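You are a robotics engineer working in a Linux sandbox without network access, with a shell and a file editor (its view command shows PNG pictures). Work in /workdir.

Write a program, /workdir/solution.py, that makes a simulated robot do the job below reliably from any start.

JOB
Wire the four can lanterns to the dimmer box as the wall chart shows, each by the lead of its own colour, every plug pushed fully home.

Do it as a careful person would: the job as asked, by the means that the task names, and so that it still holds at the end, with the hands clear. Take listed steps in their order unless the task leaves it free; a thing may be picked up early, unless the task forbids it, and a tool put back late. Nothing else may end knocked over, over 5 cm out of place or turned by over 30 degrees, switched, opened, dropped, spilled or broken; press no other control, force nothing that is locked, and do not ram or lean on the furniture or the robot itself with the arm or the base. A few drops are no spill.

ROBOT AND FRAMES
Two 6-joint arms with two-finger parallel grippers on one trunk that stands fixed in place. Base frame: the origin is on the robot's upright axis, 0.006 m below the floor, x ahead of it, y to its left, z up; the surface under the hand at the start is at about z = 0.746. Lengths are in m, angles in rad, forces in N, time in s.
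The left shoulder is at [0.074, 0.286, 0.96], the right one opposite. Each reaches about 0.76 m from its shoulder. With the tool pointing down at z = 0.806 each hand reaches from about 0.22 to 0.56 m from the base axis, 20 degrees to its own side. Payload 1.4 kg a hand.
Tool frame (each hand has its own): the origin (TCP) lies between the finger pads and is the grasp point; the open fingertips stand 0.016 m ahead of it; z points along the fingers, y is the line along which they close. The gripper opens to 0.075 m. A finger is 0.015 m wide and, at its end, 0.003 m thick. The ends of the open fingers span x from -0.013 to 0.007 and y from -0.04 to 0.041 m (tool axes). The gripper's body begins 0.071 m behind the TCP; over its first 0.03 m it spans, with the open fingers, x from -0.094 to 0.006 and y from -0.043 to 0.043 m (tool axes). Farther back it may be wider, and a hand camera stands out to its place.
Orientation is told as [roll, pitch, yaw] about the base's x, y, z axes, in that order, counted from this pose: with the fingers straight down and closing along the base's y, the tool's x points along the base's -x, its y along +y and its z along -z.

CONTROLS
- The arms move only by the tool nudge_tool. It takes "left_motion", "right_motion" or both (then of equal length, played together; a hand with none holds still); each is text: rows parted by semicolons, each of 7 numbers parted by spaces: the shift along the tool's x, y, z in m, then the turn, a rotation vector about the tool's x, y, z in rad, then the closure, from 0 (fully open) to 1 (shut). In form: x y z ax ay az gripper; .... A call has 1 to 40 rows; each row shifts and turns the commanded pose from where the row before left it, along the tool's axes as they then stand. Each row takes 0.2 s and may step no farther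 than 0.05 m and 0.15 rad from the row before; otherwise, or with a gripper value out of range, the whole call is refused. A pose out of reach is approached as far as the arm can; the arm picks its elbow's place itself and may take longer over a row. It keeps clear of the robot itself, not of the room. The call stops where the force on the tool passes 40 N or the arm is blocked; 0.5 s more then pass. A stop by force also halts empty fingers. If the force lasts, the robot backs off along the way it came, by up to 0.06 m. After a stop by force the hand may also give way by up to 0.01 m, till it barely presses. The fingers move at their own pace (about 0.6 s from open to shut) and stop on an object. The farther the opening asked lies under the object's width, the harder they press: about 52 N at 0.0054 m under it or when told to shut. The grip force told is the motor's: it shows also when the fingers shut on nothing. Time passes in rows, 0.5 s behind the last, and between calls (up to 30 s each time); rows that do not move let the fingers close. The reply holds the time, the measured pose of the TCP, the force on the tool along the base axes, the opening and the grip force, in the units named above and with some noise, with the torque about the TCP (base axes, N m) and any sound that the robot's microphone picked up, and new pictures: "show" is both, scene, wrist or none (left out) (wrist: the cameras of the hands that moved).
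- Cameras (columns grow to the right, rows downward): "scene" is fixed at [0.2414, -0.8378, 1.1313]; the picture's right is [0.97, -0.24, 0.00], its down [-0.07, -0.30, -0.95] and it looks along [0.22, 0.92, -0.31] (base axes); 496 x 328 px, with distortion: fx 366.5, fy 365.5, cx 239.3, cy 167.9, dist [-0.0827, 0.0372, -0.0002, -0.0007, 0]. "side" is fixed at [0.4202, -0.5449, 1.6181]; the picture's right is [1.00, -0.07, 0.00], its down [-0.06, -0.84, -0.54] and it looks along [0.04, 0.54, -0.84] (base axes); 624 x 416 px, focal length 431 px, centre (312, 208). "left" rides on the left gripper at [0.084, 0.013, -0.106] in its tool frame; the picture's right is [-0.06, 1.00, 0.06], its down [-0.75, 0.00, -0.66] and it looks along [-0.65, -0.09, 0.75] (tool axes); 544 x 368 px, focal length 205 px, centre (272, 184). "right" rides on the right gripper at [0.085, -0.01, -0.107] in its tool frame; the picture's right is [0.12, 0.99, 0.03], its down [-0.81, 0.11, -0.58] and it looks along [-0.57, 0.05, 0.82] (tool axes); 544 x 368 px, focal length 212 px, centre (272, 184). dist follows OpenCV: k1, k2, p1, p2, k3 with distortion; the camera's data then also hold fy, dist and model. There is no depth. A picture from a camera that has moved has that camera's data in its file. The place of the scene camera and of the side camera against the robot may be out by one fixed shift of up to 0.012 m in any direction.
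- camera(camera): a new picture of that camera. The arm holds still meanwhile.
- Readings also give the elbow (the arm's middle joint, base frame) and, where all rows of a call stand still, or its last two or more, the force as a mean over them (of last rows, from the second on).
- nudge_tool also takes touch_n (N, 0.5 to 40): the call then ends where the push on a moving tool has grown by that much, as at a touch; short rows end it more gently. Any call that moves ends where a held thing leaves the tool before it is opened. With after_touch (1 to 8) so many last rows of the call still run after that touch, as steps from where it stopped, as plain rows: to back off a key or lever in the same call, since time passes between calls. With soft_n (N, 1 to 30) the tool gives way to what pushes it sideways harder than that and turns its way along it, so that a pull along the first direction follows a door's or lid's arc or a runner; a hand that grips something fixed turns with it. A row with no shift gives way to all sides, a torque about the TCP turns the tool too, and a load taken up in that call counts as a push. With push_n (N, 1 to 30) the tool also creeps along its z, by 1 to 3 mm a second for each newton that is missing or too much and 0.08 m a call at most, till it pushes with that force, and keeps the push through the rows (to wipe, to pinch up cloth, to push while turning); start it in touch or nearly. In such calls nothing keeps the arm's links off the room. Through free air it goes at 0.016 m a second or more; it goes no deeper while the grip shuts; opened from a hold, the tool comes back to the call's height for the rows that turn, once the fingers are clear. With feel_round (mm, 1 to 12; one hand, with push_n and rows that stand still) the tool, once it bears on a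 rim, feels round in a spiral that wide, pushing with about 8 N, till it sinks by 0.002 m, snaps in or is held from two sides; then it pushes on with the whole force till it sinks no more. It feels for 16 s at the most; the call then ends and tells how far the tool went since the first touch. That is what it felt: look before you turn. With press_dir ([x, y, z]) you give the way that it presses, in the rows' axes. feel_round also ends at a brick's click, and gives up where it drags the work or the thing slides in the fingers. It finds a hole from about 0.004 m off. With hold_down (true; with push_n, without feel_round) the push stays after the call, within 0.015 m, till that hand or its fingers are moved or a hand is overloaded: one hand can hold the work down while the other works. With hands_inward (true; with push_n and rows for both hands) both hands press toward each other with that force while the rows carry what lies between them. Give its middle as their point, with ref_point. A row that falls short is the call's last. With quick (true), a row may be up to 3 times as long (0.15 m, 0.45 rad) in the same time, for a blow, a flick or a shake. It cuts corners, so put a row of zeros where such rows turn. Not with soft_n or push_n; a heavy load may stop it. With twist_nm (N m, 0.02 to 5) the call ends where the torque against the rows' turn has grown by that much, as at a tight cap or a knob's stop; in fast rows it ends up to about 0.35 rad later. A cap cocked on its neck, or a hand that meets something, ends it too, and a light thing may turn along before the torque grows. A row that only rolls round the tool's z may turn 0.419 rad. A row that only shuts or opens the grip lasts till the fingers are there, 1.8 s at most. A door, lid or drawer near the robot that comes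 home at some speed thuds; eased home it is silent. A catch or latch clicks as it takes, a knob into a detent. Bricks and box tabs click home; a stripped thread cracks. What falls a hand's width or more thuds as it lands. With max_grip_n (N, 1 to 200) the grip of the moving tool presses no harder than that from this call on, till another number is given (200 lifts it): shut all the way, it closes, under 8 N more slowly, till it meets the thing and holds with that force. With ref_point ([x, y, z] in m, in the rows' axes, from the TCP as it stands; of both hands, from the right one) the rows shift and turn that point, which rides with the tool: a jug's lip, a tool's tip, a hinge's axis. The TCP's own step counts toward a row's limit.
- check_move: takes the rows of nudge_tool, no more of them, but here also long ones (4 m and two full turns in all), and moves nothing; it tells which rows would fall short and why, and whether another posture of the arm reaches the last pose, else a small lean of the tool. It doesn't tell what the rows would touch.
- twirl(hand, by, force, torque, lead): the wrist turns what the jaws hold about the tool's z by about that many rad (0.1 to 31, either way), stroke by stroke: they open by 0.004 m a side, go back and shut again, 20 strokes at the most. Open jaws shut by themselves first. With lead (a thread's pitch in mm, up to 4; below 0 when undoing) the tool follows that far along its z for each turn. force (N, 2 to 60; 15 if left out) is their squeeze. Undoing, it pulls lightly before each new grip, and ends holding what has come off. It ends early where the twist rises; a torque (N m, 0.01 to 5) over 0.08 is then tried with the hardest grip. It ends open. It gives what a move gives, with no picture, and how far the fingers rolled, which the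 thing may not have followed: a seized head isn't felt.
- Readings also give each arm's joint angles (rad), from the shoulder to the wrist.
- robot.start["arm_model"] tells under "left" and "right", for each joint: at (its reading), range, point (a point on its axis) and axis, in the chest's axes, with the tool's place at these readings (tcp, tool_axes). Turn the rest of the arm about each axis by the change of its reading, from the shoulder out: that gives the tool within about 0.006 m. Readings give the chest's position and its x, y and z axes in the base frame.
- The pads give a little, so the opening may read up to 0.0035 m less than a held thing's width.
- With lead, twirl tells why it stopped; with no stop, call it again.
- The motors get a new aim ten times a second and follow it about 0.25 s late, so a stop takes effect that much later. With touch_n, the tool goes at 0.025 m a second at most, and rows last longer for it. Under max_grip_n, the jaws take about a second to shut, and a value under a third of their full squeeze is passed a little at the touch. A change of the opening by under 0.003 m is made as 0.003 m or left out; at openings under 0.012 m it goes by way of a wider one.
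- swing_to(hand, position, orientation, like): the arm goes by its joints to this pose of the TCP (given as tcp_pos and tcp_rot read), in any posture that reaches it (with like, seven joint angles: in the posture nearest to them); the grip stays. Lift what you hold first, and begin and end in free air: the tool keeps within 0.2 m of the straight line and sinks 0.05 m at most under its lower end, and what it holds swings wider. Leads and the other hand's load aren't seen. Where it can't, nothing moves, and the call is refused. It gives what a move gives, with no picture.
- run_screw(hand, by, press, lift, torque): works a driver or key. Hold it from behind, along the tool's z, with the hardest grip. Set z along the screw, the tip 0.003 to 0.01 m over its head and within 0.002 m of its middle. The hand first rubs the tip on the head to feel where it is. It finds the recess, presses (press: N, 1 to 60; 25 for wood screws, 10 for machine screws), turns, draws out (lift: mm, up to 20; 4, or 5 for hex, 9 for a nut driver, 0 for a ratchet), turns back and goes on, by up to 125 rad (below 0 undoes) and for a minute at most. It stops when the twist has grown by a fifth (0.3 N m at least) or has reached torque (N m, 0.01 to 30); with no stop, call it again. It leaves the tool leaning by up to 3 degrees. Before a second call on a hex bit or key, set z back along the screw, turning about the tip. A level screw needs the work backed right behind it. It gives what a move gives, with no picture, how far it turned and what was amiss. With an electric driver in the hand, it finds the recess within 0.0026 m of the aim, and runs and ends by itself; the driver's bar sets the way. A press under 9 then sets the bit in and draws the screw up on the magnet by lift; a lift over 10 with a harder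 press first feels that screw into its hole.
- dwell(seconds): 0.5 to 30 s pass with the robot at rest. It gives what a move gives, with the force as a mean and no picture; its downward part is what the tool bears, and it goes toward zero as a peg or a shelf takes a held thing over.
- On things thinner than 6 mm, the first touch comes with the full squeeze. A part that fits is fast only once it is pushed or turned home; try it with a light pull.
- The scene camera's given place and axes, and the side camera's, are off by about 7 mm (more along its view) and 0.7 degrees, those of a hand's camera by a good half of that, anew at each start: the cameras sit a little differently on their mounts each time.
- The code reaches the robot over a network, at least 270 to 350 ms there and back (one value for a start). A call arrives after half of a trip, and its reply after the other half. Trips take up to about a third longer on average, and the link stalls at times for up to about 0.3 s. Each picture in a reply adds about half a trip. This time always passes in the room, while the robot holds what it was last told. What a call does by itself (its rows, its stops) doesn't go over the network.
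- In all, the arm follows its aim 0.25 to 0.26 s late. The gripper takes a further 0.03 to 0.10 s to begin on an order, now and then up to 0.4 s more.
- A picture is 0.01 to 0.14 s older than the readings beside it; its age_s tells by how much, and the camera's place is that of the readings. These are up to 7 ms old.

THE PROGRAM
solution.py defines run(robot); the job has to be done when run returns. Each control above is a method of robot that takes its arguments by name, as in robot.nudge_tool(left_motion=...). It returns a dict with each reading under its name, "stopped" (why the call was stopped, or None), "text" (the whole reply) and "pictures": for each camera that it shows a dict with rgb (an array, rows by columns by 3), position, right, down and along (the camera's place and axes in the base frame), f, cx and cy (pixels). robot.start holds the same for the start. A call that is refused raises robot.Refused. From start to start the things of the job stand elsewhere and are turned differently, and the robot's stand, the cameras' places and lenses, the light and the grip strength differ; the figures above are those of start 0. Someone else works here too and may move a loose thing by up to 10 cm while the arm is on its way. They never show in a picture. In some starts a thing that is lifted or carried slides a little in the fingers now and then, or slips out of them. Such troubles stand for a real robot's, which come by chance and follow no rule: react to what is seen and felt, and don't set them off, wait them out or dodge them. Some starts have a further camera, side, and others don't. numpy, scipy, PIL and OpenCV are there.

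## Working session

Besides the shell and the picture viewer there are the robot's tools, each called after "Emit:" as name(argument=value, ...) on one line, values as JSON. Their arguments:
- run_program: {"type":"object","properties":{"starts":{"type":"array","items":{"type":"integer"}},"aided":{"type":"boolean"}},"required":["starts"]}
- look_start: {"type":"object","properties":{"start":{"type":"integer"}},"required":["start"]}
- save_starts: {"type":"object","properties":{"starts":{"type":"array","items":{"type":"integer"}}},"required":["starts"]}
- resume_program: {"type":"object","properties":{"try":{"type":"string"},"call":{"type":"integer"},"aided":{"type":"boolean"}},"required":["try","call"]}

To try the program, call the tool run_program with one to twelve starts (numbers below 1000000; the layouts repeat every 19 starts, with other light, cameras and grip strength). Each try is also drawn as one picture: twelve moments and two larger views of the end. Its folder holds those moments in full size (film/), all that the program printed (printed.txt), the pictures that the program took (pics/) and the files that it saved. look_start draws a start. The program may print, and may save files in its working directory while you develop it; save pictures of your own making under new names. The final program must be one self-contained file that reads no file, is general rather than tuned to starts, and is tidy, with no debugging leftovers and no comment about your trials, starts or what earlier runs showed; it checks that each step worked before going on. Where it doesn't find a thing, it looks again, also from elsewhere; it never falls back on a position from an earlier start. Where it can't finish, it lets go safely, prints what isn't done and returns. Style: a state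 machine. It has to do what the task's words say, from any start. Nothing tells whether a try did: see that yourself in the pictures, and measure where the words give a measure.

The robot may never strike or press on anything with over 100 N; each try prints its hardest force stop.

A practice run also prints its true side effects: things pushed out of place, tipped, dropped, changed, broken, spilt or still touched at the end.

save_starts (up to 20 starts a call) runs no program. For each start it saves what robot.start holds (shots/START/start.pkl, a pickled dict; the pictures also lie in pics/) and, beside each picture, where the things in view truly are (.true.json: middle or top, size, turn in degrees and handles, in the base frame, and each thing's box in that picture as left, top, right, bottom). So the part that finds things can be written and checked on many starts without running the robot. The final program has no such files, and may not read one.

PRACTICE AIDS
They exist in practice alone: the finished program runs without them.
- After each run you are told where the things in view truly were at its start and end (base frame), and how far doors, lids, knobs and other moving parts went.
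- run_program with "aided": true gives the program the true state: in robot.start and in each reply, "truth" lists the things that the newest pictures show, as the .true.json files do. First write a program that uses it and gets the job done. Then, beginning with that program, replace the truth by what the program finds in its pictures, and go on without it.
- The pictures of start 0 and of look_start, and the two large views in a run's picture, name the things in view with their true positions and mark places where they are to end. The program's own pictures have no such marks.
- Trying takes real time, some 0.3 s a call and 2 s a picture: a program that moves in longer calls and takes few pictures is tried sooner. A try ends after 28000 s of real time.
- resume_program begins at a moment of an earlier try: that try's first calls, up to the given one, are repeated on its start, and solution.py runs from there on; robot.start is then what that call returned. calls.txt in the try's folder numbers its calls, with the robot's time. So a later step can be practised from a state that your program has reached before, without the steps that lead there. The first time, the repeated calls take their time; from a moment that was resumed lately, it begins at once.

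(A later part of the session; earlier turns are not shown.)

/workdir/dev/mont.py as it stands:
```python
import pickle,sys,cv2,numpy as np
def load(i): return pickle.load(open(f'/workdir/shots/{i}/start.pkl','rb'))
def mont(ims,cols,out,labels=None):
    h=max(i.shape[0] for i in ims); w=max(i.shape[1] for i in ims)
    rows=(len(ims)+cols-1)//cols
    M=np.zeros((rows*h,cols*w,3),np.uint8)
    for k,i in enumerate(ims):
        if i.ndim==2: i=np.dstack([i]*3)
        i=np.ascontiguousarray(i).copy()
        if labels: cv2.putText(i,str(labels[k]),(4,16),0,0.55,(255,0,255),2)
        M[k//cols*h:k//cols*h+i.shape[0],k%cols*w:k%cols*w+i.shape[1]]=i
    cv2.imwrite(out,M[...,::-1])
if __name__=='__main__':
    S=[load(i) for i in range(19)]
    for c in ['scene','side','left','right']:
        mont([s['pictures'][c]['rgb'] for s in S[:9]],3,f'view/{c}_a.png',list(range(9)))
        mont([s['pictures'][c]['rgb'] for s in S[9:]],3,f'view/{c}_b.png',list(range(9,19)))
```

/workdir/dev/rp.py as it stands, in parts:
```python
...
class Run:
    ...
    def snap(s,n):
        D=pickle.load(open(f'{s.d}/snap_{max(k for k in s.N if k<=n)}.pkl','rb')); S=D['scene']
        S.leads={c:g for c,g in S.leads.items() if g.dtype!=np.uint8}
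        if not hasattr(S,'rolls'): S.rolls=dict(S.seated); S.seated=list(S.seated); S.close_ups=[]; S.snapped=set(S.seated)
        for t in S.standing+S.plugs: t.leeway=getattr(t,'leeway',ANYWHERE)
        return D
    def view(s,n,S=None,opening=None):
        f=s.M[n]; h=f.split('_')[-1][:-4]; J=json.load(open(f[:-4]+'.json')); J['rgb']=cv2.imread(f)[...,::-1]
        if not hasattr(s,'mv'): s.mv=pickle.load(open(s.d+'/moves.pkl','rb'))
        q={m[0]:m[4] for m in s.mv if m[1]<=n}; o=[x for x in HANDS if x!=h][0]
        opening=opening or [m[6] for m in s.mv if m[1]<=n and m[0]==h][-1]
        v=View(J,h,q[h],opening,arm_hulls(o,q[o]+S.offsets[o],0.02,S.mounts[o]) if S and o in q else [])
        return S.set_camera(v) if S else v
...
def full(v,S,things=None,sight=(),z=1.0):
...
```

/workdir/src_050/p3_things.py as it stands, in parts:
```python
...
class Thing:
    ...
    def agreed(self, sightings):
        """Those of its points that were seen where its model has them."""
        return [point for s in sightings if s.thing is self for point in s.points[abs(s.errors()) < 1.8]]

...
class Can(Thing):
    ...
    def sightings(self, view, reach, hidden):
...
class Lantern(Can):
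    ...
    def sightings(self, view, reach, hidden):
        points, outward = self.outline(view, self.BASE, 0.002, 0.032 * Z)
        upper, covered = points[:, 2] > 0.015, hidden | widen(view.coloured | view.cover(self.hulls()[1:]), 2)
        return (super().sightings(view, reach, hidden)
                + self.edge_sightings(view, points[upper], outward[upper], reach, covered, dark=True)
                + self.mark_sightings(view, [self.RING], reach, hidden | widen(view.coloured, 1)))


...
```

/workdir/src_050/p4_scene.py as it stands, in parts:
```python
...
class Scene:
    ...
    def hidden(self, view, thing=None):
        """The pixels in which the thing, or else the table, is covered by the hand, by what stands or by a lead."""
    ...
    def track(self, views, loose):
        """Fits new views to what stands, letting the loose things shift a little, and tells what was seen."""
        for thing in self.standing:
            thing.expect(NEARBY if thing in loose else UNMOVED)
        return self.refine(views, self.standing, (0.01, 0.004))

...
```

View /workdir/view/a.png

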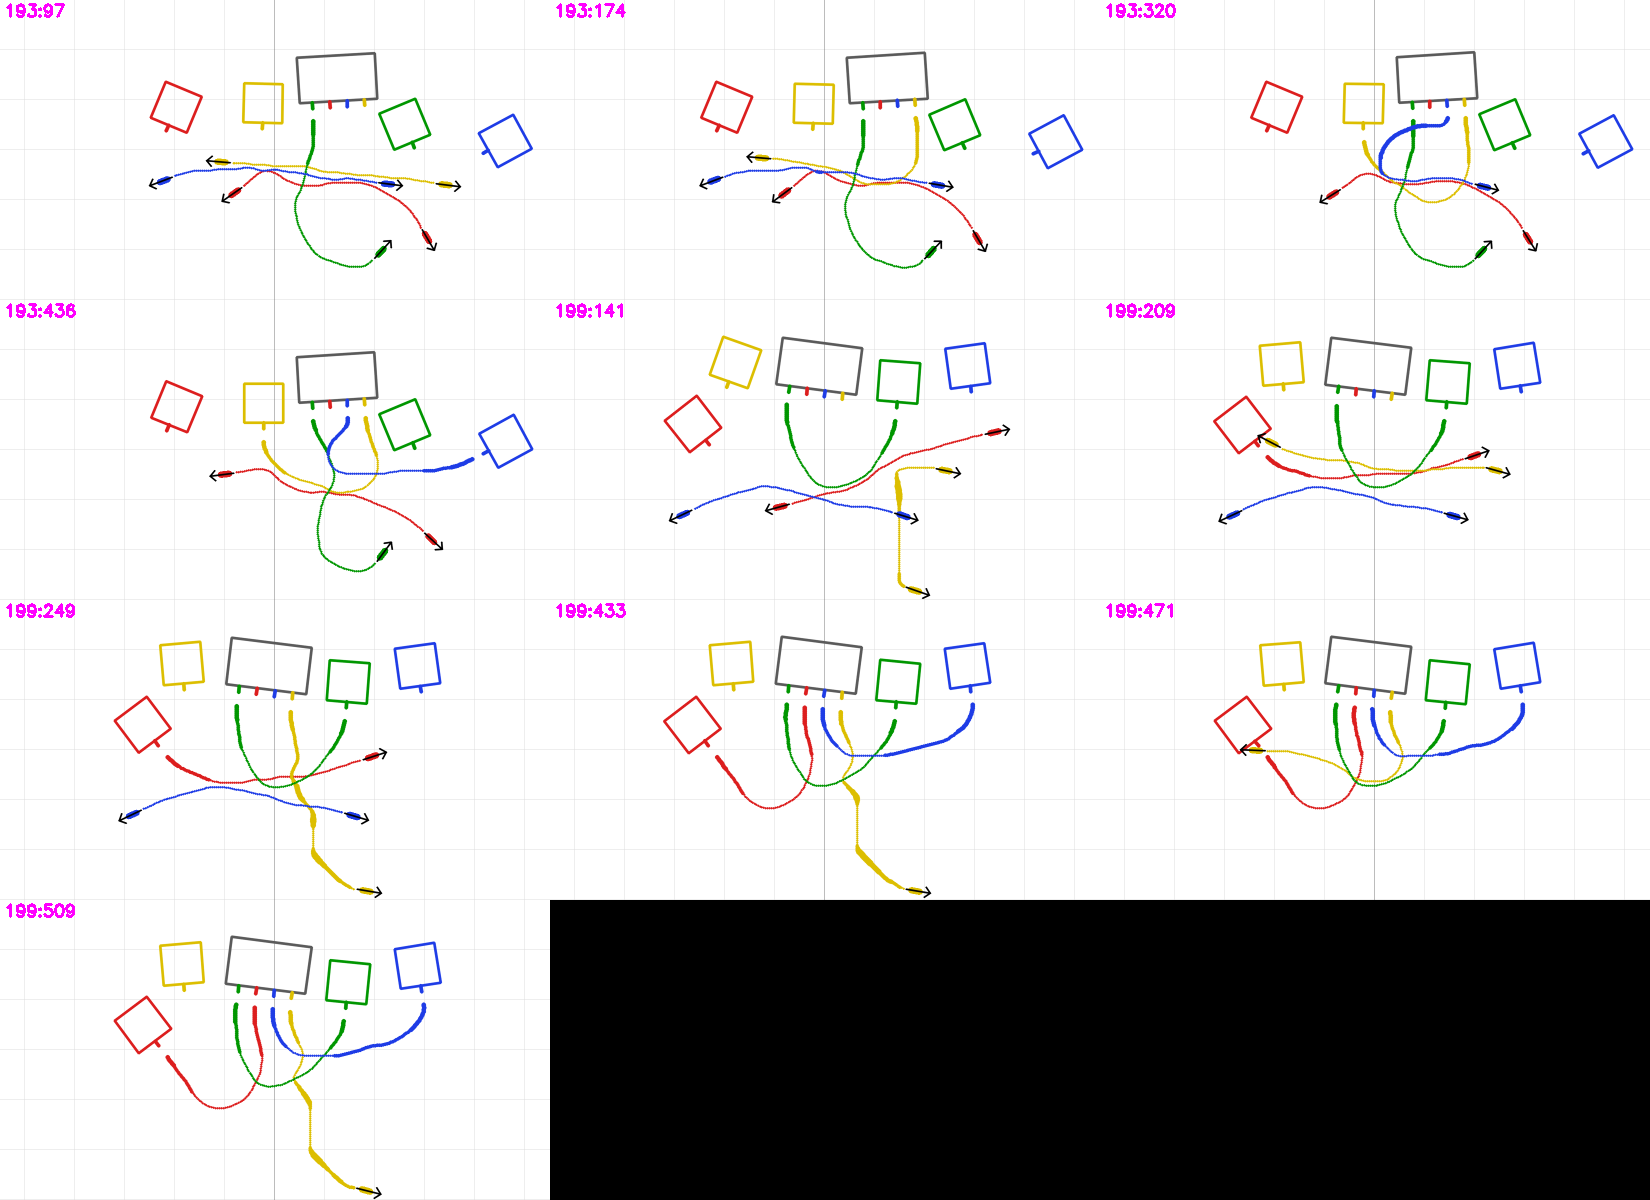

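```bash
cd /workdir && cat src/p4_scene.py
```

```text
# ---------------------------------------------------------------- the scene, as the pictures tell it


class Plan:
    """A grid over the table top, seen from above."""

    LOW, HIGH = np.array([0.1, -0.62]), np.array([0.78, 0.62])

    def __init__(self, cell):
        self.cell = cell
        self.spots = np.moveaxis(np.mgrid[self.LOW[0]:self.HIGH[0]:cell, self.LOW[1]:self.HIGH[1]:cell, 0:1], 0, -1)[:, :, 0]

    def read(self, grid, points):
        return sample(grid, ((points[..., :2] - self.LOW) / self.cell)[..., ::-1])

    def cell_of(self, point):
        return length(self.spots - point).argmin()

    def ways_from(self, costs, point):
        """The least cost of getting from a point to each cell, and the cell before it on that way."""
        cells, flat = np.arange(costs.size).reshape(costs.shape)[1:-1, 1:-1].ravel(), costs.ravel()
        steps = np.array([(0, 1), (1, -1), (1, 0), (1, 1)])
        here, there = np.broadcast_arrays(cells[:, None], cells[:, None] + steps @ (costs.shape[1], 1))
        tolls = (flat[here] + flat[there]) / 2 * length(steps) * self.cell
        graph = sparse.csr_matrix((tolls.ravel(), (here.ravel(), there.ravel())), (costs.size, costs.size))
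        return sparse.csgraph.dijkstra(graph, directed=False, indices=self.cell_of(point), return_predecessors=True)

    def blend(self, views, images, hiddens, height):
        """The images laid on a level plane, each counting the more the nearer and steeper it looks."""
        spots, total, weights = (self.spots + height * Z).astype(np.float32), 0, 1e-6
        for view, image, hidden in zip(views, images, hiddens):
            pixels = view.project(spots)
            weight = sample(~hidden, pixels) * (0.1 * max(view.eye[2] - height, 0) / length(spots - view.eye) ** 3) ** 1.5
            total, weights = total + sample(image, pixels) * weight[..., None], weights + weight[..., None]
        return total / weights


Socket = namedtuple("Socket", "colour on_box")
SOCKETS = [Socket(colour, on_box) for colour in COLOURS for on_box in (False, True)]
LEAD_LENGTH, LEAD_STEP = 0.415, 0.004


class Scene:
    """Where everything is, and how each arm's readings differ from the truth."""

    def __init__(self, table):
        self.table, self.scale, self.chart = table, 1.0, {}
        self.rolls = {}  # the sockets that have been given their plugs, and how each plug was rolled
        self.seated = []  # those that still hold them
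        self.snapped = set()  # those in which they were heard to snap in
        self.shallow = {}  # those whose plugs are not home, and by how much
        self.offsets = {hand: np.zeros(6) for hand in HANDS}
        self.skews = {hand: np.zeros(3) for hand in HANDS}
        self.mounts, self.lanterns, self.box, self.plugs = {}, {}, None, []
        self.leads = {}  # points along each lead, from one plug to the other
        self.close_ups = []  # near views of plugs, since which nothing has been moved

    @property
    def standing(self):
        return [*([self.box] if self.box else []), *self.lanterns.values()]

    @property
    def pending(self):
        return [socket for socket in SOCKETS if socket not in self.seated]

    def sockets_for(self, thing):
        return [socket for socket in self.pending if socket.colour == thing.colour]

    def holder(self, socket):
        return self.box if socket.on_box else self.lanterns[socket.colour]

    def socket_pose(self, socket):
        return self.holder(socket).socket(self.chart[socket.colour])

    def plug_in(self, socket):
        """The plug as it sits in this socket when it is home."""
        pose = self.socket_pose(socket) @ shift((Plug.PIN - Plug.TIP) * self.scale * X)
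        plug = Plug(socket.colour, pose @ turn("x", wrap(4 * self.rolls.get(socket, 0)) / 4), self.scale)
        plug.known, plug.leeway = pose, NEARBY
        plug.rest, plug.up = plug.place[2] - self.table, plug.pose[:3, 2]
        return plug

    def obstacles(self, *without):
        """Everything on the table, but for these things and the plugs in these sockets."""
        seated = [self.plug_in(one) for one in self.seated if one not in without and self.holder(one) not in without]
        return [thing for thing in self.standing + self.plugs + seated if thing not in without]

    def with_lantern(self, colour, pose):
        """The scene as it would be with a lantern elsewhere, or without it."""
        other = copy.copy(self)
        other.lanterns = {key: one for key, one in self.lanterns.items() if key != colour}
        if pose is not None:
            other.lanterns[colour] = Lantern(colour, pose, self.scale)
        return other

    def span(self, colour):
        """How far a lead must reach from socket to socket, passing in front of what stands between them."""
        ends = np.array([apply(self.socket_pose(Socket(colour, end)), -0.05 * X)[:2] for end in (False, True)])
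        right, left = ends[np.argsort(ends[:, 1])]
        feet = np.vstack([apply(one.pose, one.footprint(0.004))[:, :2] for one in self.standing])
        front = np.interp(feet[:, 1], (right[1], left[1]), (right[0], left[0]), -1, -1)
        hull = cv2.convexHull(np.float32([*ends, *feet[feet[:, 0] < front]]))
        return cv2.arcLength(hull, True) - length(left - right)

    def havens(self):
        """Where the box's top must go for its feet to be off the leads under it; nothing if it is clear of them."""
        depth, width = np.multiply(Box.SOLIDS[0][:2], self.scale)
        x, y, _ = apply(np.linalg.inv(self.box.pose), self.other_leads(None)).T
        deep = (x + depth)[(abs(y) < width + 0.002) & (x < depth)].max(initial=0)
        return [] if deep < 0.004 or self.rolls else [Box("box", self.box.pose @ shift((deep + 0.032) * X), self.scale)]

    def plugs_of(self, colour):
        return [one for one in self.obstacles() if isinstance(one, Plug) and one.colour == colour]

    def lead_from(self, thing):
        """The points of a thing's lead, beginning at its own end."""
        lead = self.leads[thing.colour]
        return min(lead, lead[::-1], key=lambda points: length(points[0] - thing.end))

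    def other_leads(self, colour):
        return np.vstack([9 * X] + [lead for other, lead in self.leads.items() if other != colour])

    def loose_ends(self):
        """The loose plugs, and the last piece that is seen of each lead whose second plug was not found."""
        return self.plugs + [Piece(colour, shift(lead[-1]), self.scale, lead[-1])
                             for colour, lead in self.leads.items() if len(self.plugs_of(colour)) < 2
                             and any(socket.colour == colour and socket not in self.rolls for socket in SOCKETS)]

    def pieces(self, end):
        """Pieces of a lead, ever farther from one of its ends and pointing to it, and how far along each is."""
        lead = self.lead_from(end)
        for i in range(5, len(lead) - 25, 3):
            place, (x, y, _) = np.maximum(lead[i], (-1, -1, self.table + Piece.REST)), lead[i - 2] - lead[i + 2]
            yield Piece(end.colour, level(place, np.arctan2(y, x)), self.scale, lead[0]), i * LEAD_STEP

    def drape(self, plug, pose):
        """How a lead would about lie if this plug of it were brought to a pose."""
        lead = self.lead_from(plug)
        start, ways = apply(pose, -Plug.TAIL * X), np.array([-pose[:3, 0], unit(lead[-8:][0] - lead[-1])])
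        t = np.linspace(0, 1, int(LEAD_LENGTH / LEAD_STEP))[:, None]
        for first, second in np.arange(0.05, 0.35, 0.02)[:, None, None] * ways:
            curve = start + (lead[-1] - start) * t * t * (3 - 2 * t) + 3 * t * (1 - t) * ((1 - t) * first + t * second)
            if length(np.diff(curve, axis=0)).sum() > LEAD_LENGTH * self.scale:
                break
        return curve

    def set_camera(self, view):
        view.mount = spin(self.skews[view.hand], 0.014 * Z) @ self.mounts[view.hand]
        view.tool, view.pivots, view.axes = chain(view.hand, view.joints + self.offsets[view.hand] + view.play)
        view.pose = view.tool @ view.mount
        return view

    def hidden(self, view, thing=None):
        """The pixels in which the thing, or else the table, is covered by the hand, by what stands or by a lead."""
        nearer, covered = self.standing, view.robot_mask()
        if isinstance(thing, Plug):
            sight = np.linspace(view.eye, thing.place, 60)[:-3]
            nearer = [other for other in nearer if other.distance(sight).min() < 0.01]
            covered |= view.coloured & ~widen(view.masks[thing.colour], 1)
        elif thing:
            far = length(thing.place - view.eye)
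            nearer = [other for other in nearer if other.colour != thing.colour and length(other.place - view.eye) < far]
        return covered | widen(view.cover(hull for other in nearer for hull in other.hulls()), 1)

    def adjust(self, sightings, calibrate=False, play=0.004, rounds=4):
        """Fits the things, and if asked the arms, the table and the scale too, to the sightings."""
        views, things = [list(dict.fromkeys(part)) for part in zip(*[(s.view, s.thing) for s in sightings])]
        blocks, size = {}, 0
        for key, count in [(key, 6) for key in views + things] + [(hand, 9) for hand in HANDS] + [("room", 2)]:
            blocks[key], size = slice(size, size + count), size + count
        free = size if calibrate else size - 20
        for _ in range(rounds):
            rows, errors = [], []

            def expect(key, error, noise):
                rows.append(np.zeros((len(error), size)))
                rows[-1][:, blocks[key]] = np.diag(1 / np.broadcast_to(noise, len(error)))
                errors.append(np.divide(error, noise))

            for s in sightings:
                world, error = apply(s.thing.frame, s.points), s.errors()
                depth, across = s.view.depth(world)[:, None], s.normals @ s.view.pose[:3, :2].T
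                aside = (across * (world - s.view.eye)).sum(1, keepdims=True)
                pull = s.view.focal / depth * (across - aside / depth * s.view.pose[:3, 2])
                joints = -np.einsum("ijk,ik->ij", np.cross(s.view.axes, world[:, None] - s.view.pivots), pull)
                skew = -np.cross(world - apply(s.view.tool, 0.014 * Z), pull) @ s.view.tool[:3, :3]
                row = np.zeros((len(error), size))
                row[:, blocks[s.thing]] = np.hstack([pull, np.cross(world - s.thing.place, pull)])
                row[:, blocks[s.view]] = joints
                row[:, blocks[s.view.hand]] = np.hstack([joints, skew])
                row[:, -1] = (pull * (world - s.thing.place)).sum(1)
                weight = 1 / np.hypot(s.noise, error / 2)
                rows.append(row * weight[:, None])
                errors.append(error * weight)
            for thing in things:
                expect(thing, *thing.doubt(self.table))
                rows[-1][2, -2] = -1 / thing.GIVE[0]
            for view in views:
                expect(view, -view.play, play)
            for hand in HANDS:
                expect(hand, -np.r_[self.offsets[hand], self.skews[hand]], np.repeat([0.015, 0.035, 0.006], 3))
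            expect("room", [0, 1 - self.scale], [0.01, 0.03])

            step = np.zeros(size)
            matrix = np.vstack(rows)[:, :free]
            step[:free] = np.linalg.solve(matrix.T @ matrix, matrix.T @ np.concatenate(errors))
            self.table, self.scale = self.table + step[-2], self.scale + step[-1]
            for hand in HANDS:
                self.offsets[hand] += step[blocks[hand]][:6]
                self.skews[hand] += step[blocks[hand]][6:]
            for thing in things:
                move = step[blocks[thing]]
                thing.pose, thing.scale = shift(move[:3]) @ spin(move[3:], thing.place) @ thing.pose, self.scale
            for view in views:
                view.play += step[blocks[view]]
                self.set_camera(view)

    def refine(self, views, things, reaches, **options):
        """Looks for the things' edges and marks ever more narrowly, fits them, and tells what was seen."""
        for reach in reaches:
            sightings = [s for view in views for thing in things
                         for s in thing.sightings(view, reach, self.hidden(view, thing))]
            if not sightings:
                break
            self.adjust(sightings, **options)
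        return sightings

    def spot_lantern(self, colour, views):
        """The sightings of a can that stands where the most views show one of this colour."""
        middle = np.mean(Lantern.PAINT) * Z
        spots = [(view, place - 0.024 * unit((view.eye - place) * (1, 1, 0)), pixel, area) for view in views
                 for place, pixel, area in view.blobs(view.masks[colour], self.table + middle[2], 0.012)
                 if 0.0016 < area < 0.01 and (Plan.LOW < place[:2]).all() and (place[:2] < Plan.HIGH).all()]
        if not spots:
            return []
        groups = [[other for other in spots if length(other[1] - spot[1]) < 0.07] for spot in spots]
        group = max(groups, key=lambda some: sum(spot[3] for spot in some))
        place = np.average([spot[1] for spot in group], 0, [spot[3] ** 3 for spot in group]) - middle
        can = Can(colour, shift(place), self.scale)
        return [Sighting.of_points(view, can, [middle + 0.024 * unit((view.eye - place) * (1, 1, 0))], [pixel], 2.5)
                for view, _, pixel, _ in group]

    def faced(self, lantern, views, trust):
        """A lantern's pose, turned so that its base's edges and its socket's ring or plug agree with the views."""
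        headings = np.radians(np.arange(-180, 180, 2.0))
        frames = level(lantern.place, headings) @ np.diag([self.scale] * 3 + [1])
        points, normals = block_edges(np.array([0.04, 0.04, 0.0285]))
        edges = apply(frames, points + 0.0315 * Z)
        alongs = np.cross(normals[:, 0], normals[:, 1]) @ frames[:, :3, :3].transpose(0, 2, 1)
        circle = np.array([(0, np.cos(a), np.sin(a)) for a in np.arange(12) * np.pi / 6])
        rings = apply(frames, Lantern.RING.middle + np.vstack([circle * r for r in (0.002, 0.009, 0.0165)]))
        plugs = apply(frames, Lantern.RING.middle - 0.014 * X + CORNERS * (0.008, 0.003, 0.003))
        ring_score, edge_score, edge_count = trust * np.cos(headings - lantern.heading), 0, 10
        for view in views:
            shown = ~(self.hidden(view, lantern) | widen(view.cover(lantern.hulls()[1:]), 1))
            clear, light = shown & ~widen(view.coloured, 2), np.log(view.grey + 10)
            pixels = view.project(rings)
            hole, ring, face = sample(light, pixels).reshape(-1, 3, 12).transpose(1, 0, 2)
            contrast = np.minimum(np.percentile(ring - face, 30, axis=1), 2 * (ring - hole).mean(1))
            facing = -(unit(view.eye - rings[:, 0]) * frames[:, :3, 0]).sum(1)
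            ring_score += (sample(clear, pixels).mean(1) > 0.85) * (facing - 0.25).clip(0) * (contrast - 0.08).clip(-0.08)
            if Socket(lantern.colour, False) in self.rolls:
                ring_score += 0.3 * (facing > 0) * sample(shown & view.masks[lantern.colour], view.project(plugs)).mean(1) ** 2
            pixels = view.project(edges)
            across = unit(view.project(edges + alongs * 0.001) - pixels)[..., ::-1] * (1.5, -1.5)
            eyes = apply(np.linalg.inv(frames), view.eye)[:, None] - points - 0.0315 * Z
            seen = (np.einsum("jkl,ijl->ijk", normals, eyes).max(2) > 0) & (sample(clear, pixels) > 0.9) & view.inside(pixels)
            edge_score += (seen * abs(sample(light, pixels + across) - sample(light, pixels - across)).clip(0, 0.3)).sum(1)
            edge_count += seen.sum(1)
        edge_score /= edge_count
        return level(lantern.place, headings[np.argmax(ring_score + edge_score / (edge_score.max() + 1e-6))])

    def spot_box(self, views):
        """The box's pose, found by the row of digits on its top; None if they are not seen."""
        plan = Plan(0.002)
        ink = [1 - view.grey / (ndimage.grey_closing(view.grey, 9) + 1) for view in views]
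        hiddens = [view.robot_mask() | widen(view.coloured, 3) for view in views]
        picture = plan.blend(views, [np.dstack([one, one]) for one in ink], hiddens, self.table + Box.HEIGHT * self.scale)
        picture = picture[..., 0].astype(np.float32)
        spots, best, pose = (plan.spots[:81, :81] - plan.spots[40, 40]) / self.scale, 0.4, None
        shade = np.prod([digit_print(n, ((2.5 - n) * Box.PITCH - spots[..., 1]) / 0.0238, spots[..., 0] / 0.0238)
                         for n in STROKES], 0)
        strip = (abs(spots[..., 0]) < 0.02) & (abs(spots[..., 1]) < 0.075)
        print_ = ndimage.gaussian_filter(1 - shade, 0.8)
        print_ = unit(((print_ - print_[strip].mean()) * strip).ravel()).reshape(strip.shape)
        for heading in np.radians(np.arange(-111, 112, 3)):
            pixels = (apply(turn("z", -heading), spots * self.scale) / plan.cell + 40)[..., 1::-1]
            turned, flat = sample(print_, pixels), sample(strip, pixels)
            match, mean, power = (cv2.filter2D(image, -1, kernel) for image, kernel in
                                  ((picture, turned), (picture, flat), (picture ** 2, flat)))
            likeness = match / np.sqrt((power - mean ** 2 / flat.sum()).clip(0) + 0.5)
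            if likeness.max() > best:
                best, place = likeness.max(), plan.spots.reshape(-1, 3)[likeness.argmax()] + self.table * Z
                pose = level(place, heading) @ shift(0.0289 * self.scale * X)
        return pose

    def spot_plugs(self, views):
        """Finds the plugs that lie on the table."""
        plan = Plan(0.001)
        images = [np.dstack([view.masks[colour] for colour in COLOURS]) for view in views]
        coloured = [one.hulls()[-1] for one in (*self.lanterns.values(), *map(self.plug_in, self.seated))]
        hiddens = [self.hidden(view) | widen(view.cover(coloured), 4) for view in views]
        maps = plan.blend(views, images, hiddens, self.table + Plug.REST)
        maps /= 1 - 0.8 * (maps.sum(2, keepdims=True) - maps)
        inner = [(x, y, 0) for x in np.linspace(-0.01, 0.01, 5) for y in (-0.0035, 0, 0.0035)]
        outer = [(x, y, 0) for x in np.linspace(-0.022, 0.014, 7) for y in (-0.011, 0.011)]
        tail = np.outer(np.linspace(-0.018, -0.03, 5), X)
        tries = level(np.array(list(itertools.product(*[np.arange(-3, 4) * 0.0015] * 2, [0])))[:, None],
                      np.radians(np.arange(0, 360, 6))).reshape(-1, 4, 4)
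        self.plugs = []
        for colour, grid in zip(COLOURS, np.moveaxis(maps, 2, 0)):
            grid = np.ascontiguousarray(grid, np.float32)
            mass, found = cv2.GaussianBlur(grid, (0, 0), 6), []
            for place in plan.spots[(mass > 0.42) & (mass == ndimage.maximum_filter(mass, 25))]:
                poses = shift(place + (self.table + Plug.REST) * Z) @ tries
                body, beside, behind, ahead = (plan.read(grid, apply(poses, part)).mean(1)
                                               for part in (inner, outer, tail, -tail))
                scores = body - 0.6 * beside + 0.3 * (behind - ahead)
                found.append((scores.max(), Plug(colour, poses[scores.argmax()], self.scale)))
            found.sort(key=lambda one: -one[0])
            loose = sum(socket.colour == colour for socket in self.pending)
            self.plugs += [plug for score, plug in found[:loose] if score > 0.7]
        self.refine(views, self.standing + self.plugs, (0.005, 0.003))
        for plug in self.plugs:
            if sum(plug.sense(view, self.hidden(view, plug)) for view in views + self.close_ups) < Plug.REVERSED:
                plug.pose = plug.pose @ turn("z", np.pi)

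    def trace_leads(self, views):
        """Follows each lead from plug to plug, or as far as it is seen, along where the views agree on it."""
        plan, heights = Plan(0.003), np.arange(0.002, 0.08, 0.006)
        spots, total, weights = np.float32(plan.spots + np.outer(self.table + heights, Z)[:, None, None]), 6, 2
        for view in views:
            traces, pixels = np.dstack(list(view.traces())), view.project(spots)
            cans = widen(view.cover(one.hulls()[1] for one in self.lanterns.values()), 4)
            gaps = ndimage.distance_transform_edt(~traces | cans[..., None], (1, 1, 9))
            gaps = np.minimum(gaps, np.where(self.hidden(view) | traces.any(2), 3, 5)[..., None])
            weight = sample(~view.robot_mask(), pixels)[..., None] / length(spots - view.eye)[..., None] ** 2
            total, weights = total + sample(gaps, pixels) * weight, weights + weight
        covered = np.min([one.distance(spots[0]) for one in self.standing], 0) < 0
        self.leads = {}
        for colour, misfit in zip(COLOURS, np.moveaxis(total / weights, 3, 0) + 4 * heights[:, None, None]):
            ends = [plug.end for plug in self.plugs_of(colour)]
            if not ends:
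                continue
            handled = any(socket.colour == colour for socket in self.rolls)
            costs, before = plan.ways_from(1 + misfit.min(0) ** 2 + 2 * handled * covered, ends[0])
            seen = (misfit.min(0) < 1.3).ravel() * (length(spots[0] - ends[0]).ravel() - 0.06 * costs.clip(0, 99))
            cells = [plan.cell_of(ends[1]) if ends[1:] else seen.argmax()]
            while before[cells[-1]] >= 0:
                cells.append(before[cells[-1]])
            levels = ndimage.median_filter(misfit.argmin(0).ravel()[cells], 9)
            way = ndimage.gaussian_filter1d(spots.reshape(len(heights), -1, 3)[levels, cells][::-1], 2, axis=0)
            along = np.cumsum(length(np.diff(way[:, :2], axis=0, prepend=way[:1, :2])))
            self.leads[colour] = np.transpose([np.interp(np.arange(0, along[-1] + LEAD_STEP, LEAD_STEP), along, part)
                                               for part in way.T])

    def survey(self, views):
        """Calibrates the arms and finds everything from scratch. Tells whether all that stands was found."""
        for view in views:
            self.set_camera(view)
        for _ in range(2):
            sightings = [self.spot_lantern(colour, views) for colour in COLOURS]
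            if not all(sightings):
                return False
            self.adjust(sum(sightings, []), calibrate=True, rounds=8)
        self.lanterns = {some[0].thing.colour: some[0].thing for some in sightings}
        self.refine(views, self.lanterns.values(), (0.012, 0.006), calibrate=True)
        pose = self.spot_box(views)
        if pose is None:
            return False
        self.box = Box("box", pose, self.scale)
        for colour, can in self.lanterns.items():
            self.lanterns[colour] = Lantern(colour, self.faced(can, views, 0.02), self.scale)
        self.refine(views, self.standing, (0.006,), calibrate=True)
        self.spot_plugs(views)
        return self.box.confirmed(self.refine(views, self.standing + self.plugs, (0.006, 0.004), calibrate=True))

    def track(self, views, loose):
        """Fits new views to what stands, letting the loose things shift a little, and tells what was seen."""
        for thing in self.standing:
            thing.expect(NEARBY if thing in loose else UNMOVED)
        return self.refine(views, self.standing, (0.01, 0.004))

    def support(self, views, thing, pose):
        """How well the views agree with a thing and its plugs if it is fitted from this pose on, and where it ends."""
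        thing.pose = pose
        for _ in range(2):
            self.track(views, [thing])
        parts = [thing, *(self.plug_in(socket) for socket in self.rolls if self.holder(socket) is thing)]
        sightings = [s for part in parts for view in views for s in part.sightings(view, 0.004, self.hidden(view, part))]
        return sum(len(part.agreed(sightings)) for part in parts) - sum(s.missed for s in sightings) / 2, thing.pose

    def other_pose(self, views, thing, lost):
        """Where a thing that is lost may stand instead, and which way a lantern may face."""
        if thing is self.box:
            return self.spot_box(views) if lost else None
        for found in self.spot_lantern(thing.colour, views)[:1] if lost else ():
            self.refine(views, [found.thing], (0.02, 0.012, 0.006), play=0.002)
            thing = Can(thing.colour, level(found.thing.place, thing.heading), self.scale)
        return self.faced(thing, views, 0.1)

    def update(self, views):
        """Follows what stands in new views, finding it anew if need be. Tells whether all is seen where it was."""
        before = np.array([thing.pose for thing in self.standing])
        sightings = self.track(views, self.standing)
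        lost = [thing for thing in self.standing if not thing.confirmed(sightings)]
        for thing, known in zip(self.standing, before):
            other = self.other_pose(views, thing, thing in lost)
            others = [other] if other is not None and apart(other, thing.pose, 0.01, 0.15) else []
            if others or apart(known, thing.pose, 0.003, 0.04):
                fits = [self.support(views, thing, pose) for pose in (thing.pose, *others)]
                _, thing.pose = max(fits, key=lambda fit: fit[0])
        return not (lost or apart(before, [thing.pose for thing in self.standing], 0.015, 0.12).any())

    def gaps(self, views):
        """How far each plug that was put into a socket stands out from home; infinite where it is gone."""
        plugs = {socket: self.plug_in(socket) for socket in self.rolls}
        sightings = self.refine(views, [*self.standing, *plugs.values()], (0.007, 0.003))
        return {socket: np.inf if plug.missing(sightings, 13, 0.3)
                else -apply(np.linalg.inv(self.plug_in(socket).pose), plug.place)[0] for socket, plug in plugs.items()}

    def held_plug(self, view, colour, expected):
        """How much higher and more pitched than expected the held plug is; None if it is not there."""
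        frame = view.tool @ expected
        eye = apply(np.linalg.inv(frame), view.eye)
        heights = np.arange(-0.03, 0.03, 0.0002)
        rises, pitches = np.mgrid[-0.008:0.008:0.0002, -0.4:0.4:0.01]
        poses = shift(rises[..., None] * Z) @ turn("y", pitches)
        corners = apply(poses, list(itertools.product((-1, 1), [0], (-1, 1))) * Plug.HALF * self.scale) - eye
        outline = eye[2] - eye[0] * corners[..., 2] / corners[..., 0]
        score = -0.4 * np.log1p((pitches / 0.05) ** 2) - 0.2 * np.log1p((rises / 0.002) ** 2)
        can = view.cover(self.lanterns[colour].hulls()[1:])
        for side, edge, half, share in ((1, outline.max(-1), 0.003, 50), (-1, outline.min(-1), 0.005, 75)):
            columns = np.linspace(-half, half, 11) + side * Plug.HALF[0] * eye[1] / abs(eye[0])
            pixels = view.project(apply(frame, heights[:, None, None] * Z + columns[:, None] * Y))
            light = np.log(sample(view.image, pixels) + 12)
            tinge = np.tanh(sample(view.tinge(colour), pixels).clip(0) / 0.15)
            sharp = length(np.roll(light, 2, 0) - np.roll(light, -2, 0))
            ending = np.roll(tinge, 9 * side, 0) - np.roll(tinge, -9 * side, 0)
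            evidence = sharp / (ndimage.maximum_filter(sharp, (13, 1)) + 0.06) * (0.8 + 1.2 * ending)
            evidence[sample(can, pixels) > 0] = 1.3
            score += np.interp(edge, heights, np.percentile(evidence, share, axis=1))
        best = np.unravel_index(score.argmax(), score.shape)
        back = apply(frame @ poses[best], list(itertools.product([-0.012], (-0.003, 0, 0.003), (-0.003, 0, 0.003))))
        there = sample((view.tinge(colour) > 0.15) | view.coloured, view.project(back)).mean() > 0.6
        return (rises[best], pitches[best]) if there else None

    def socket_seen(self, view, socket, before):
        """The shift of a socket's mouth from where its holder's model has it; the one before if it is covered."""
        holder, pose = self.holder(socket), self.socket_pose(socket)
        mark = holder.marks(self.chart[socket.colour])[0]
        pixel, likeness = view.find_mark(mark, holder.frame, 0.003, self.hidden(view, holder) | widen(view.coloured, 1))
        if likeness < 0.72:
            return before
        ray = view.rays(pixel)
        return view.eye + ray * ((place_of(pose) - view.eye) @ pose[:3, 0]) / (ray @ pose[:3, 0]) - place_of(pose)
```

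```bash
cd /workdir/dev && cat > t1.py <<'E'
from rp import *
ims=[];L=[]
for name,ns in (('050_start193',(97,174,436)),('050_start199',(433,471))):
    R=Run(name)
    for n in ns:
        D=R.snap(n); S=D['scene']; k=min(m for m in R.M if m>n); v=R.view(k,S)
        s=S.track([v],[None]); print(k,[(str(t),len(t.agreed(s)),sum(len(x.points)+x.missed for x in s if x.thing is t)) for t in S.standing])
        s+=[x for p in S.plugs for x in p.sightings(v,.008,S.hidden(v,p))]
        ims.append(full(v,S,S.standing+S.plugs,s,1.3)); L.append(k)
k=max(m for m in R.M if m<=433); S=R.snap(433)['scene']
ks=sorted(m for m in R.M if m<=433)[-6:]
v=R.view(ks[0],S); ims.append(full(v,S,S.standing+S.plugs,(),1.3)); L.append(ks[0])
mont(ims,2,'../view/a.png',L)
E
python3 t1.py
```

```text
100 [('dimmer box', 0, 0), ('red lantern', 0, 0), ('yellow lantern', 0, np.int64(0)), ('green lantern', 0, 0), ('blue lantern', 0, np.int64(0))]
177 [('dimmer box', 0, np.int64(0)), ('red lantern', 4, np.int64(22)), ('yellow lantern', 1, np.int64(1)), ('green lantern', 0, 0), ('blue lantern', 0, np.int64(0))]
439 [('dimmer box', 0, np.int64(0)), ('red lantern', 6, np.int64(25)), ('yellow lantern', 0, np.int64(0)), ('green lantern', 0, 0), ('blue lantern', 0, np.int64(0))]
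436 [('dimmer box', 0, np.int64(0)), ('red lantern', 0, np.int64(0)), ('yellow lantern', 0, np.int64(0)), ('green lantern', 0, np.int64(0)), ('blue lantern', 0, 0)]
474 [('dimmer box', 0, np.int64(0)), ('red lantern', 8, np.int64(10)), ('yellow lantern', 16, np.int64(17)), ('green lantern', 0, np.int64(0)), ('blue lantern', 0, 0)]
```

View /workdir/view/a.png

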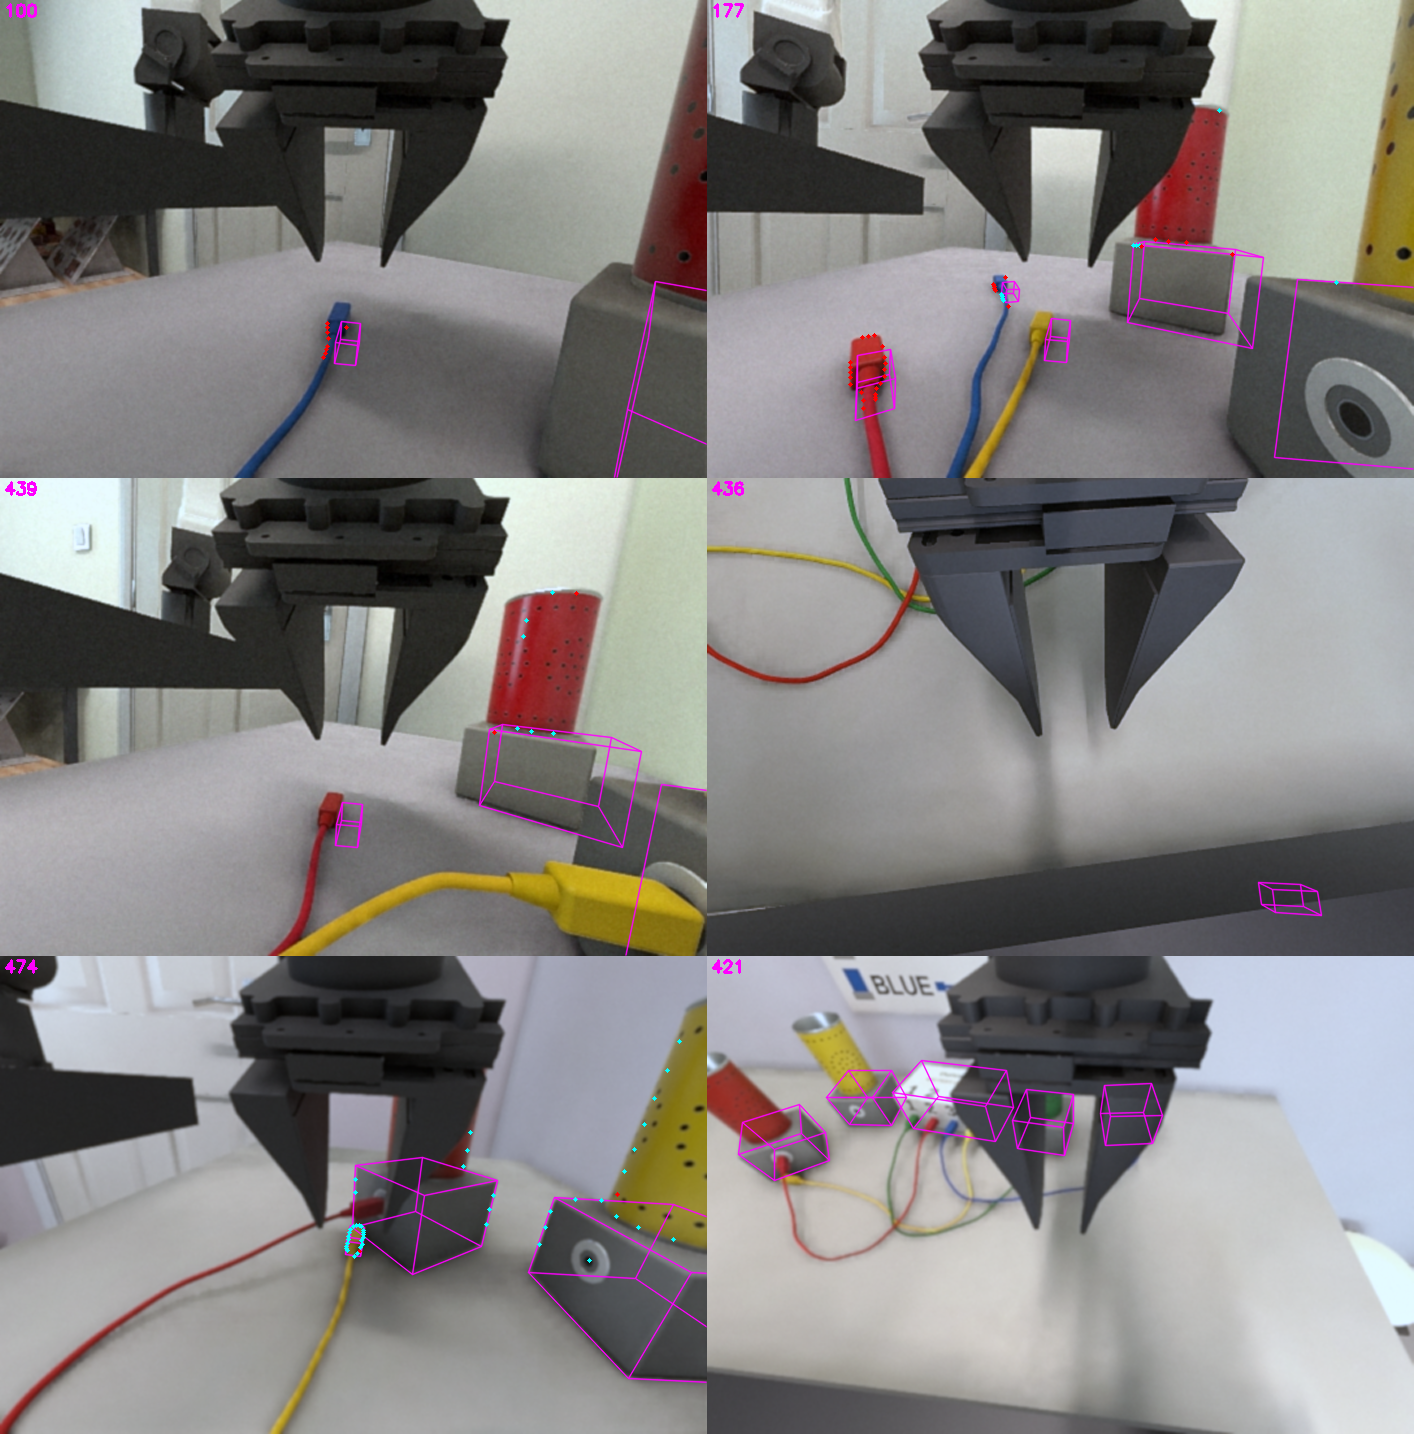

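```bash
cd /workdir && sed -n 1,175p src/p2_vision.py
```

```text
# ---------------------------------------------------------------- pictures

# Each colour's direction in the plane of log chroma (degrees), its spread and its least strength.
HUES = {"red": (35, 22, 0.38), "yellow": (88, 20, 0.42), "green": (150, 32, 0.2), "blue": (-113, 30, 0.27)}
PALE = 0.2  # the least strength of any colour in glaring light

# The strokes of the digits in hundredths of their height, from their middle.
STROKES = {
    1: [[(-25, 26), (5, 43), (5, -43)], [(-26, -43), (33, -43)]],
    2: [[(-26, 24), (-19, 38), (1, 43), (20, 38), (26, 21), (18, 4), (-16, -22), (-26, -43), (29, -43)]],
    3: [[(-25, 26), (-18, 39), (1, 43), (18, 38), (25, 23), (18, 8), (-5, 1), (20, -4), (28, -22),
         (20, -39), (1, -44), (-19, -39), (-27, -26)]],
    4: [[(16, -44), (16, 43), (10, 43), (-32, -21), (34, -21)]],
}


def digit_print(number, across, up, serifs=True):
    """The brightness, 0 to 1, of a printed digit of height 1 at the given places."""
    spots = np.stack([across, up], -1)
    gap = np.full(across.shape, 9.0)
    for stroke in STROKES[number][:1 + serifs]:
        for a, b in itertools.pairwise(np.array(stroke) / 100):
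            part = np.clip((spots - a) @ (b - a) / ((b - a) @ (b - a)), 0, 1)
            gap = np.minimum(gap, length((spots - a - part[..., None] * (b - a)) * (0.85, 1.1)))
    return np.clip((gap - 0.065) / 0.04, 0, 1)


def disc(radius, across, up):
    return np.clip((radius - np.hypot(across, up)) / 0.0006 + 0.5, 0, 1)


def sample(image, pixels):
    """The image between its pixels; zero outside it."""
    grid = np.nan_to_num(pixels, nan=-9).astype(np.float32).reshape(-1, *pixels.shape[-2:])
    values = cv2.remap(image.astype(np.float32, copy=False), grid, None, cv2.INTER_LINEAR)
    return values.reshape(pixels.shape[:-1] + image.shape[2:])


def widen(mask, by):
    shape = cv2.getStructuringElement(cv2.MORPH_ELLIPSE, (2 * by + 1, 2 * by + 1))
    return cv2.dilate(mask.astype(np.uint8), shape) > 0


@dataclass
class Mark:
    """A print on a flat face of a thing: its middle, its axes, half its size and its brightness."""
    middle: np.ndarray
    across: np.ndarray
    up: np.ndarray
    half: float
    shade: object


class View:
    """A hand camera's picture, with the joint readings at which it was taken."""

    def __init__(self, picture, hand, joints, opening, other_arm):
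        self.hand, self.joints, self.opening, self.other_arm = hand, joints, opening, other_arm
        self.focal = picture["f"]
        self.centre = np.array([picture["cx"], picture["cy"]]) - 0.5
        self.pose = shift(picture["position"])
        self.pose[:3, :3] = np.transpose([picture["right"], picture["down"], picture["along"]])
        self.tool = forward(hand, joints)
        self.mount = np.linalg.inv(self.tool) @ self.pose
        self.play = np.zeros(6)

        image = cv2.GaussianBlur(picture["rgb"].astype(np.float32), (0, 0), 0.6)
        some = image.reshape(-1, 3)[::7]
        plain = some[(some.min(1) > np.maximum(90, 0.55 * some.max(1))) & (some.max(1) < 250)]
        self.image = image / np.median(unit(plain) * 3 ** 0.5, 0) if len(plain) > 200 else image
        self.grey = self.image.mean(2)
        r, g, b = np.moveaxis(np.log(self.image + 12), 2, 0)
        self.chroma = (r - g) / 2 ** 0.5 + 1j * (r + g - 2 * b) / 6 ** 0.5
        hue, strength = np.angle(self.chroma, deg=True), abs(self.chroma)
        self.masks = {colour: (abs(hue - middle) < spread)
                      & (strength > np.interp(self.grey, (15, 35, 110, 190), (1, least, least, PALE)))
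                      for colour, (middle, spread, least) in HUES.items()}
        self.coloured = np.any(list(self.masks.values()), 0)

    @property
    def eye(self):
        return place_of(self.pose)

    def tinge(self, colour):
        return (self.chroma * np.exp(-1j * np.radians(HUES[colour][0]))).real

    def traces(self):
        """For each colour, the pixels that have more of it than their surroundings, as a thin, pale lead has."""
        real, imaginary = (cv2.resize(ndimage.median_filter(part[::3, ::3], 7), part.shape[::-1])
                           for part in (self.chroma.real, self.chroma.imag))
        excess = (self.chroma - real - 1j * imaginary) * (np.hypot(real, imaginary) < 0.25)
        for middle, spread, _ in HUES.values():
            strength = abs(excess) * (abs(np.angle(excess, deg=True) - middle) < spread + 3)
            yield strength > np.maximum(np.interp(self.grey, (20, 120), (0.2, 0.065)),
                                        0.6 * ndimage.maximum_filter(strength, 5))

    def depth(self, points):
        return (points - self.eye) @ self.pose[:3, 2]

    def project(self, points):
        seen = (points - self.eye) @ self.pose[:3, :3]
        depth = np.where(seen[..., 2:] > 0.01, seen[..., 2:], np.nan)
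        return self.centre + self.focal * seen[..., :2] / depth

    def rays(self, pixels):
        flat = (np.asarray(pixels) - self.centre) / self.focal
        return flat @ self.pose[:3, :2].T + self.pose[:3, 2]

    def meet(self, pixels, height):
        """Where the pixels' rays come down to a height."""
        rays = self.rays(pixels)
        return self.eye + rays * (height - self.eye[2]) / np.minimum(rays[..., 2:], -1e-3)

    def inside(self, pixels, border=4):
        return ((pixels > border) & (pixels < np.subtract(self.grey.shape[::-1], border + 1))).all(-1)

    def cover(self, hulls):
        """The pixels that the given convex bodies cover."""
        mask = np.zeros(self.grey.shape, np.uint8)
        for points in hulls:
            pixels = self.project(points)
            pixels = pixels[np.isfinite(pixels[:, 0])]
            if len(pixels) > 2:
                cv2.fillConvexPoly(mask, cv2.convexHull(np.round(pixels).astype(np.int32)), 1)
        return mask > 0

    def robot_mask(self):
        """The pixels that the camera's own gripper or the other arm covers."""
        own = self.cover(apply(self.tool, hull) for hull in gripper_hulls(self.opening))
        return widen(own, 3) | widen(self.cover(self.other_arm), 4)

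    def blobs(self, mask, height, radius):
        """Place, pixel and area of the mask's parts that, if at this height, are thicker than the radius."""
        mask = cv2.morphologyEx(mask.astype(np.uint8), cv2.MORPH_CLOSE, np.ones((3, 3), np.uint8))
        mask = ndimage.binary_fill_holes(mask) & widen(mask, 2)
        pixels = np.moveaxis(np.indices(mask.shape)[::-1], 0, -1)
        size = np.clip(self.depth(self.meet(pixels, height)), 0.05, 1) / self.focal
        core = (ndimage.distance_transform_edt(mask) - 0.4) * size > radius
        if not core.any():
            return []
        labels, count = ndimage.label(mask & ((ndimage.distance_transform_edt(~core) - 1) * size < radius * 1.3))
        found = []
        for label in range(1, count + 1):
            part = pixels[labels == label]
            place = self.meet(part.mean(0), height)
            if self.inside(part, 0).all():
                found.append((place, part.mean(0), len(part) * (self.depth(place) / self.focal) ** 2
                              * self.depth(place) / length(place - self.eye)))
        return found

    def edge_normals(self, points, outward):
        sight = unit(points - self.eye)
        return unit(np.cross(sight, np.cross(outward, sight)) @ self.pose[:3, :2])

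    def find_dark_edges(self, start, normal, reach):
        """Where a dark face ends near each pixel, along its normal: which were found, and their pixels."""
        steps = np.arange(-reach - 1, reach + 1.1, 0.25)
        lines = start[:, None] + normal[:, None] * steps[:, None]
        light = np.mean([sample(self.grey, lines + normal[:, None, ::-1] * (by, -by)) for by in (-1.5, 0, 1.5)], 0)
        rise, steps = light[:, 8:] - light[:, :-8], steps[4:-4]
        peaks = rise == ndimage.maximum_filter(rise, (1, 3), mode="constant", cval=255)
        score = peaks * rise / (light[:, 8:] + 30) * (1 - 0.5 * (steps / reach) ** 2)
        return score.max(1) > 0.09, start + normal * steps[score.argmax(1), None]

    def find_colour_edges(self, colour, start, normal, reach):
        """Where a colour ends near each pixel, along its normal: which were found, and their pixels."""
        mask = cv2.morphologyEx(self.masks[colour].astype(np.uint8), cv2.MORPH_CLOSE, np.ones((3, 3)))
        steps = np.arange(-reach, reach + 0.1, 0.25)
        within = sample(mask, start[:, None] + normal[:, None] * steps[:, None]) > 0.5
        away = np.where(within[:, :-1] & ~within[:, 1:], abs(steps[:-1]), np.inf)
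        pixels = start + normal * steps[away.argmin(1), None]
        profile = sample(self.image, pixels[:, None] + normal[:, None] * np.linspace(-2.5, 2.5, 21)[:, None])
        inner, outer = profile[:, :3].mean(1), profile[:, -3:].mean(1)
        share = np.einsum("ijk,ik->ij", profile - outer[:, None], inner - outer)
        share = np.clip(share / (length(inner - outer)[:, None] ** 2 + 1), 0, 1)
```

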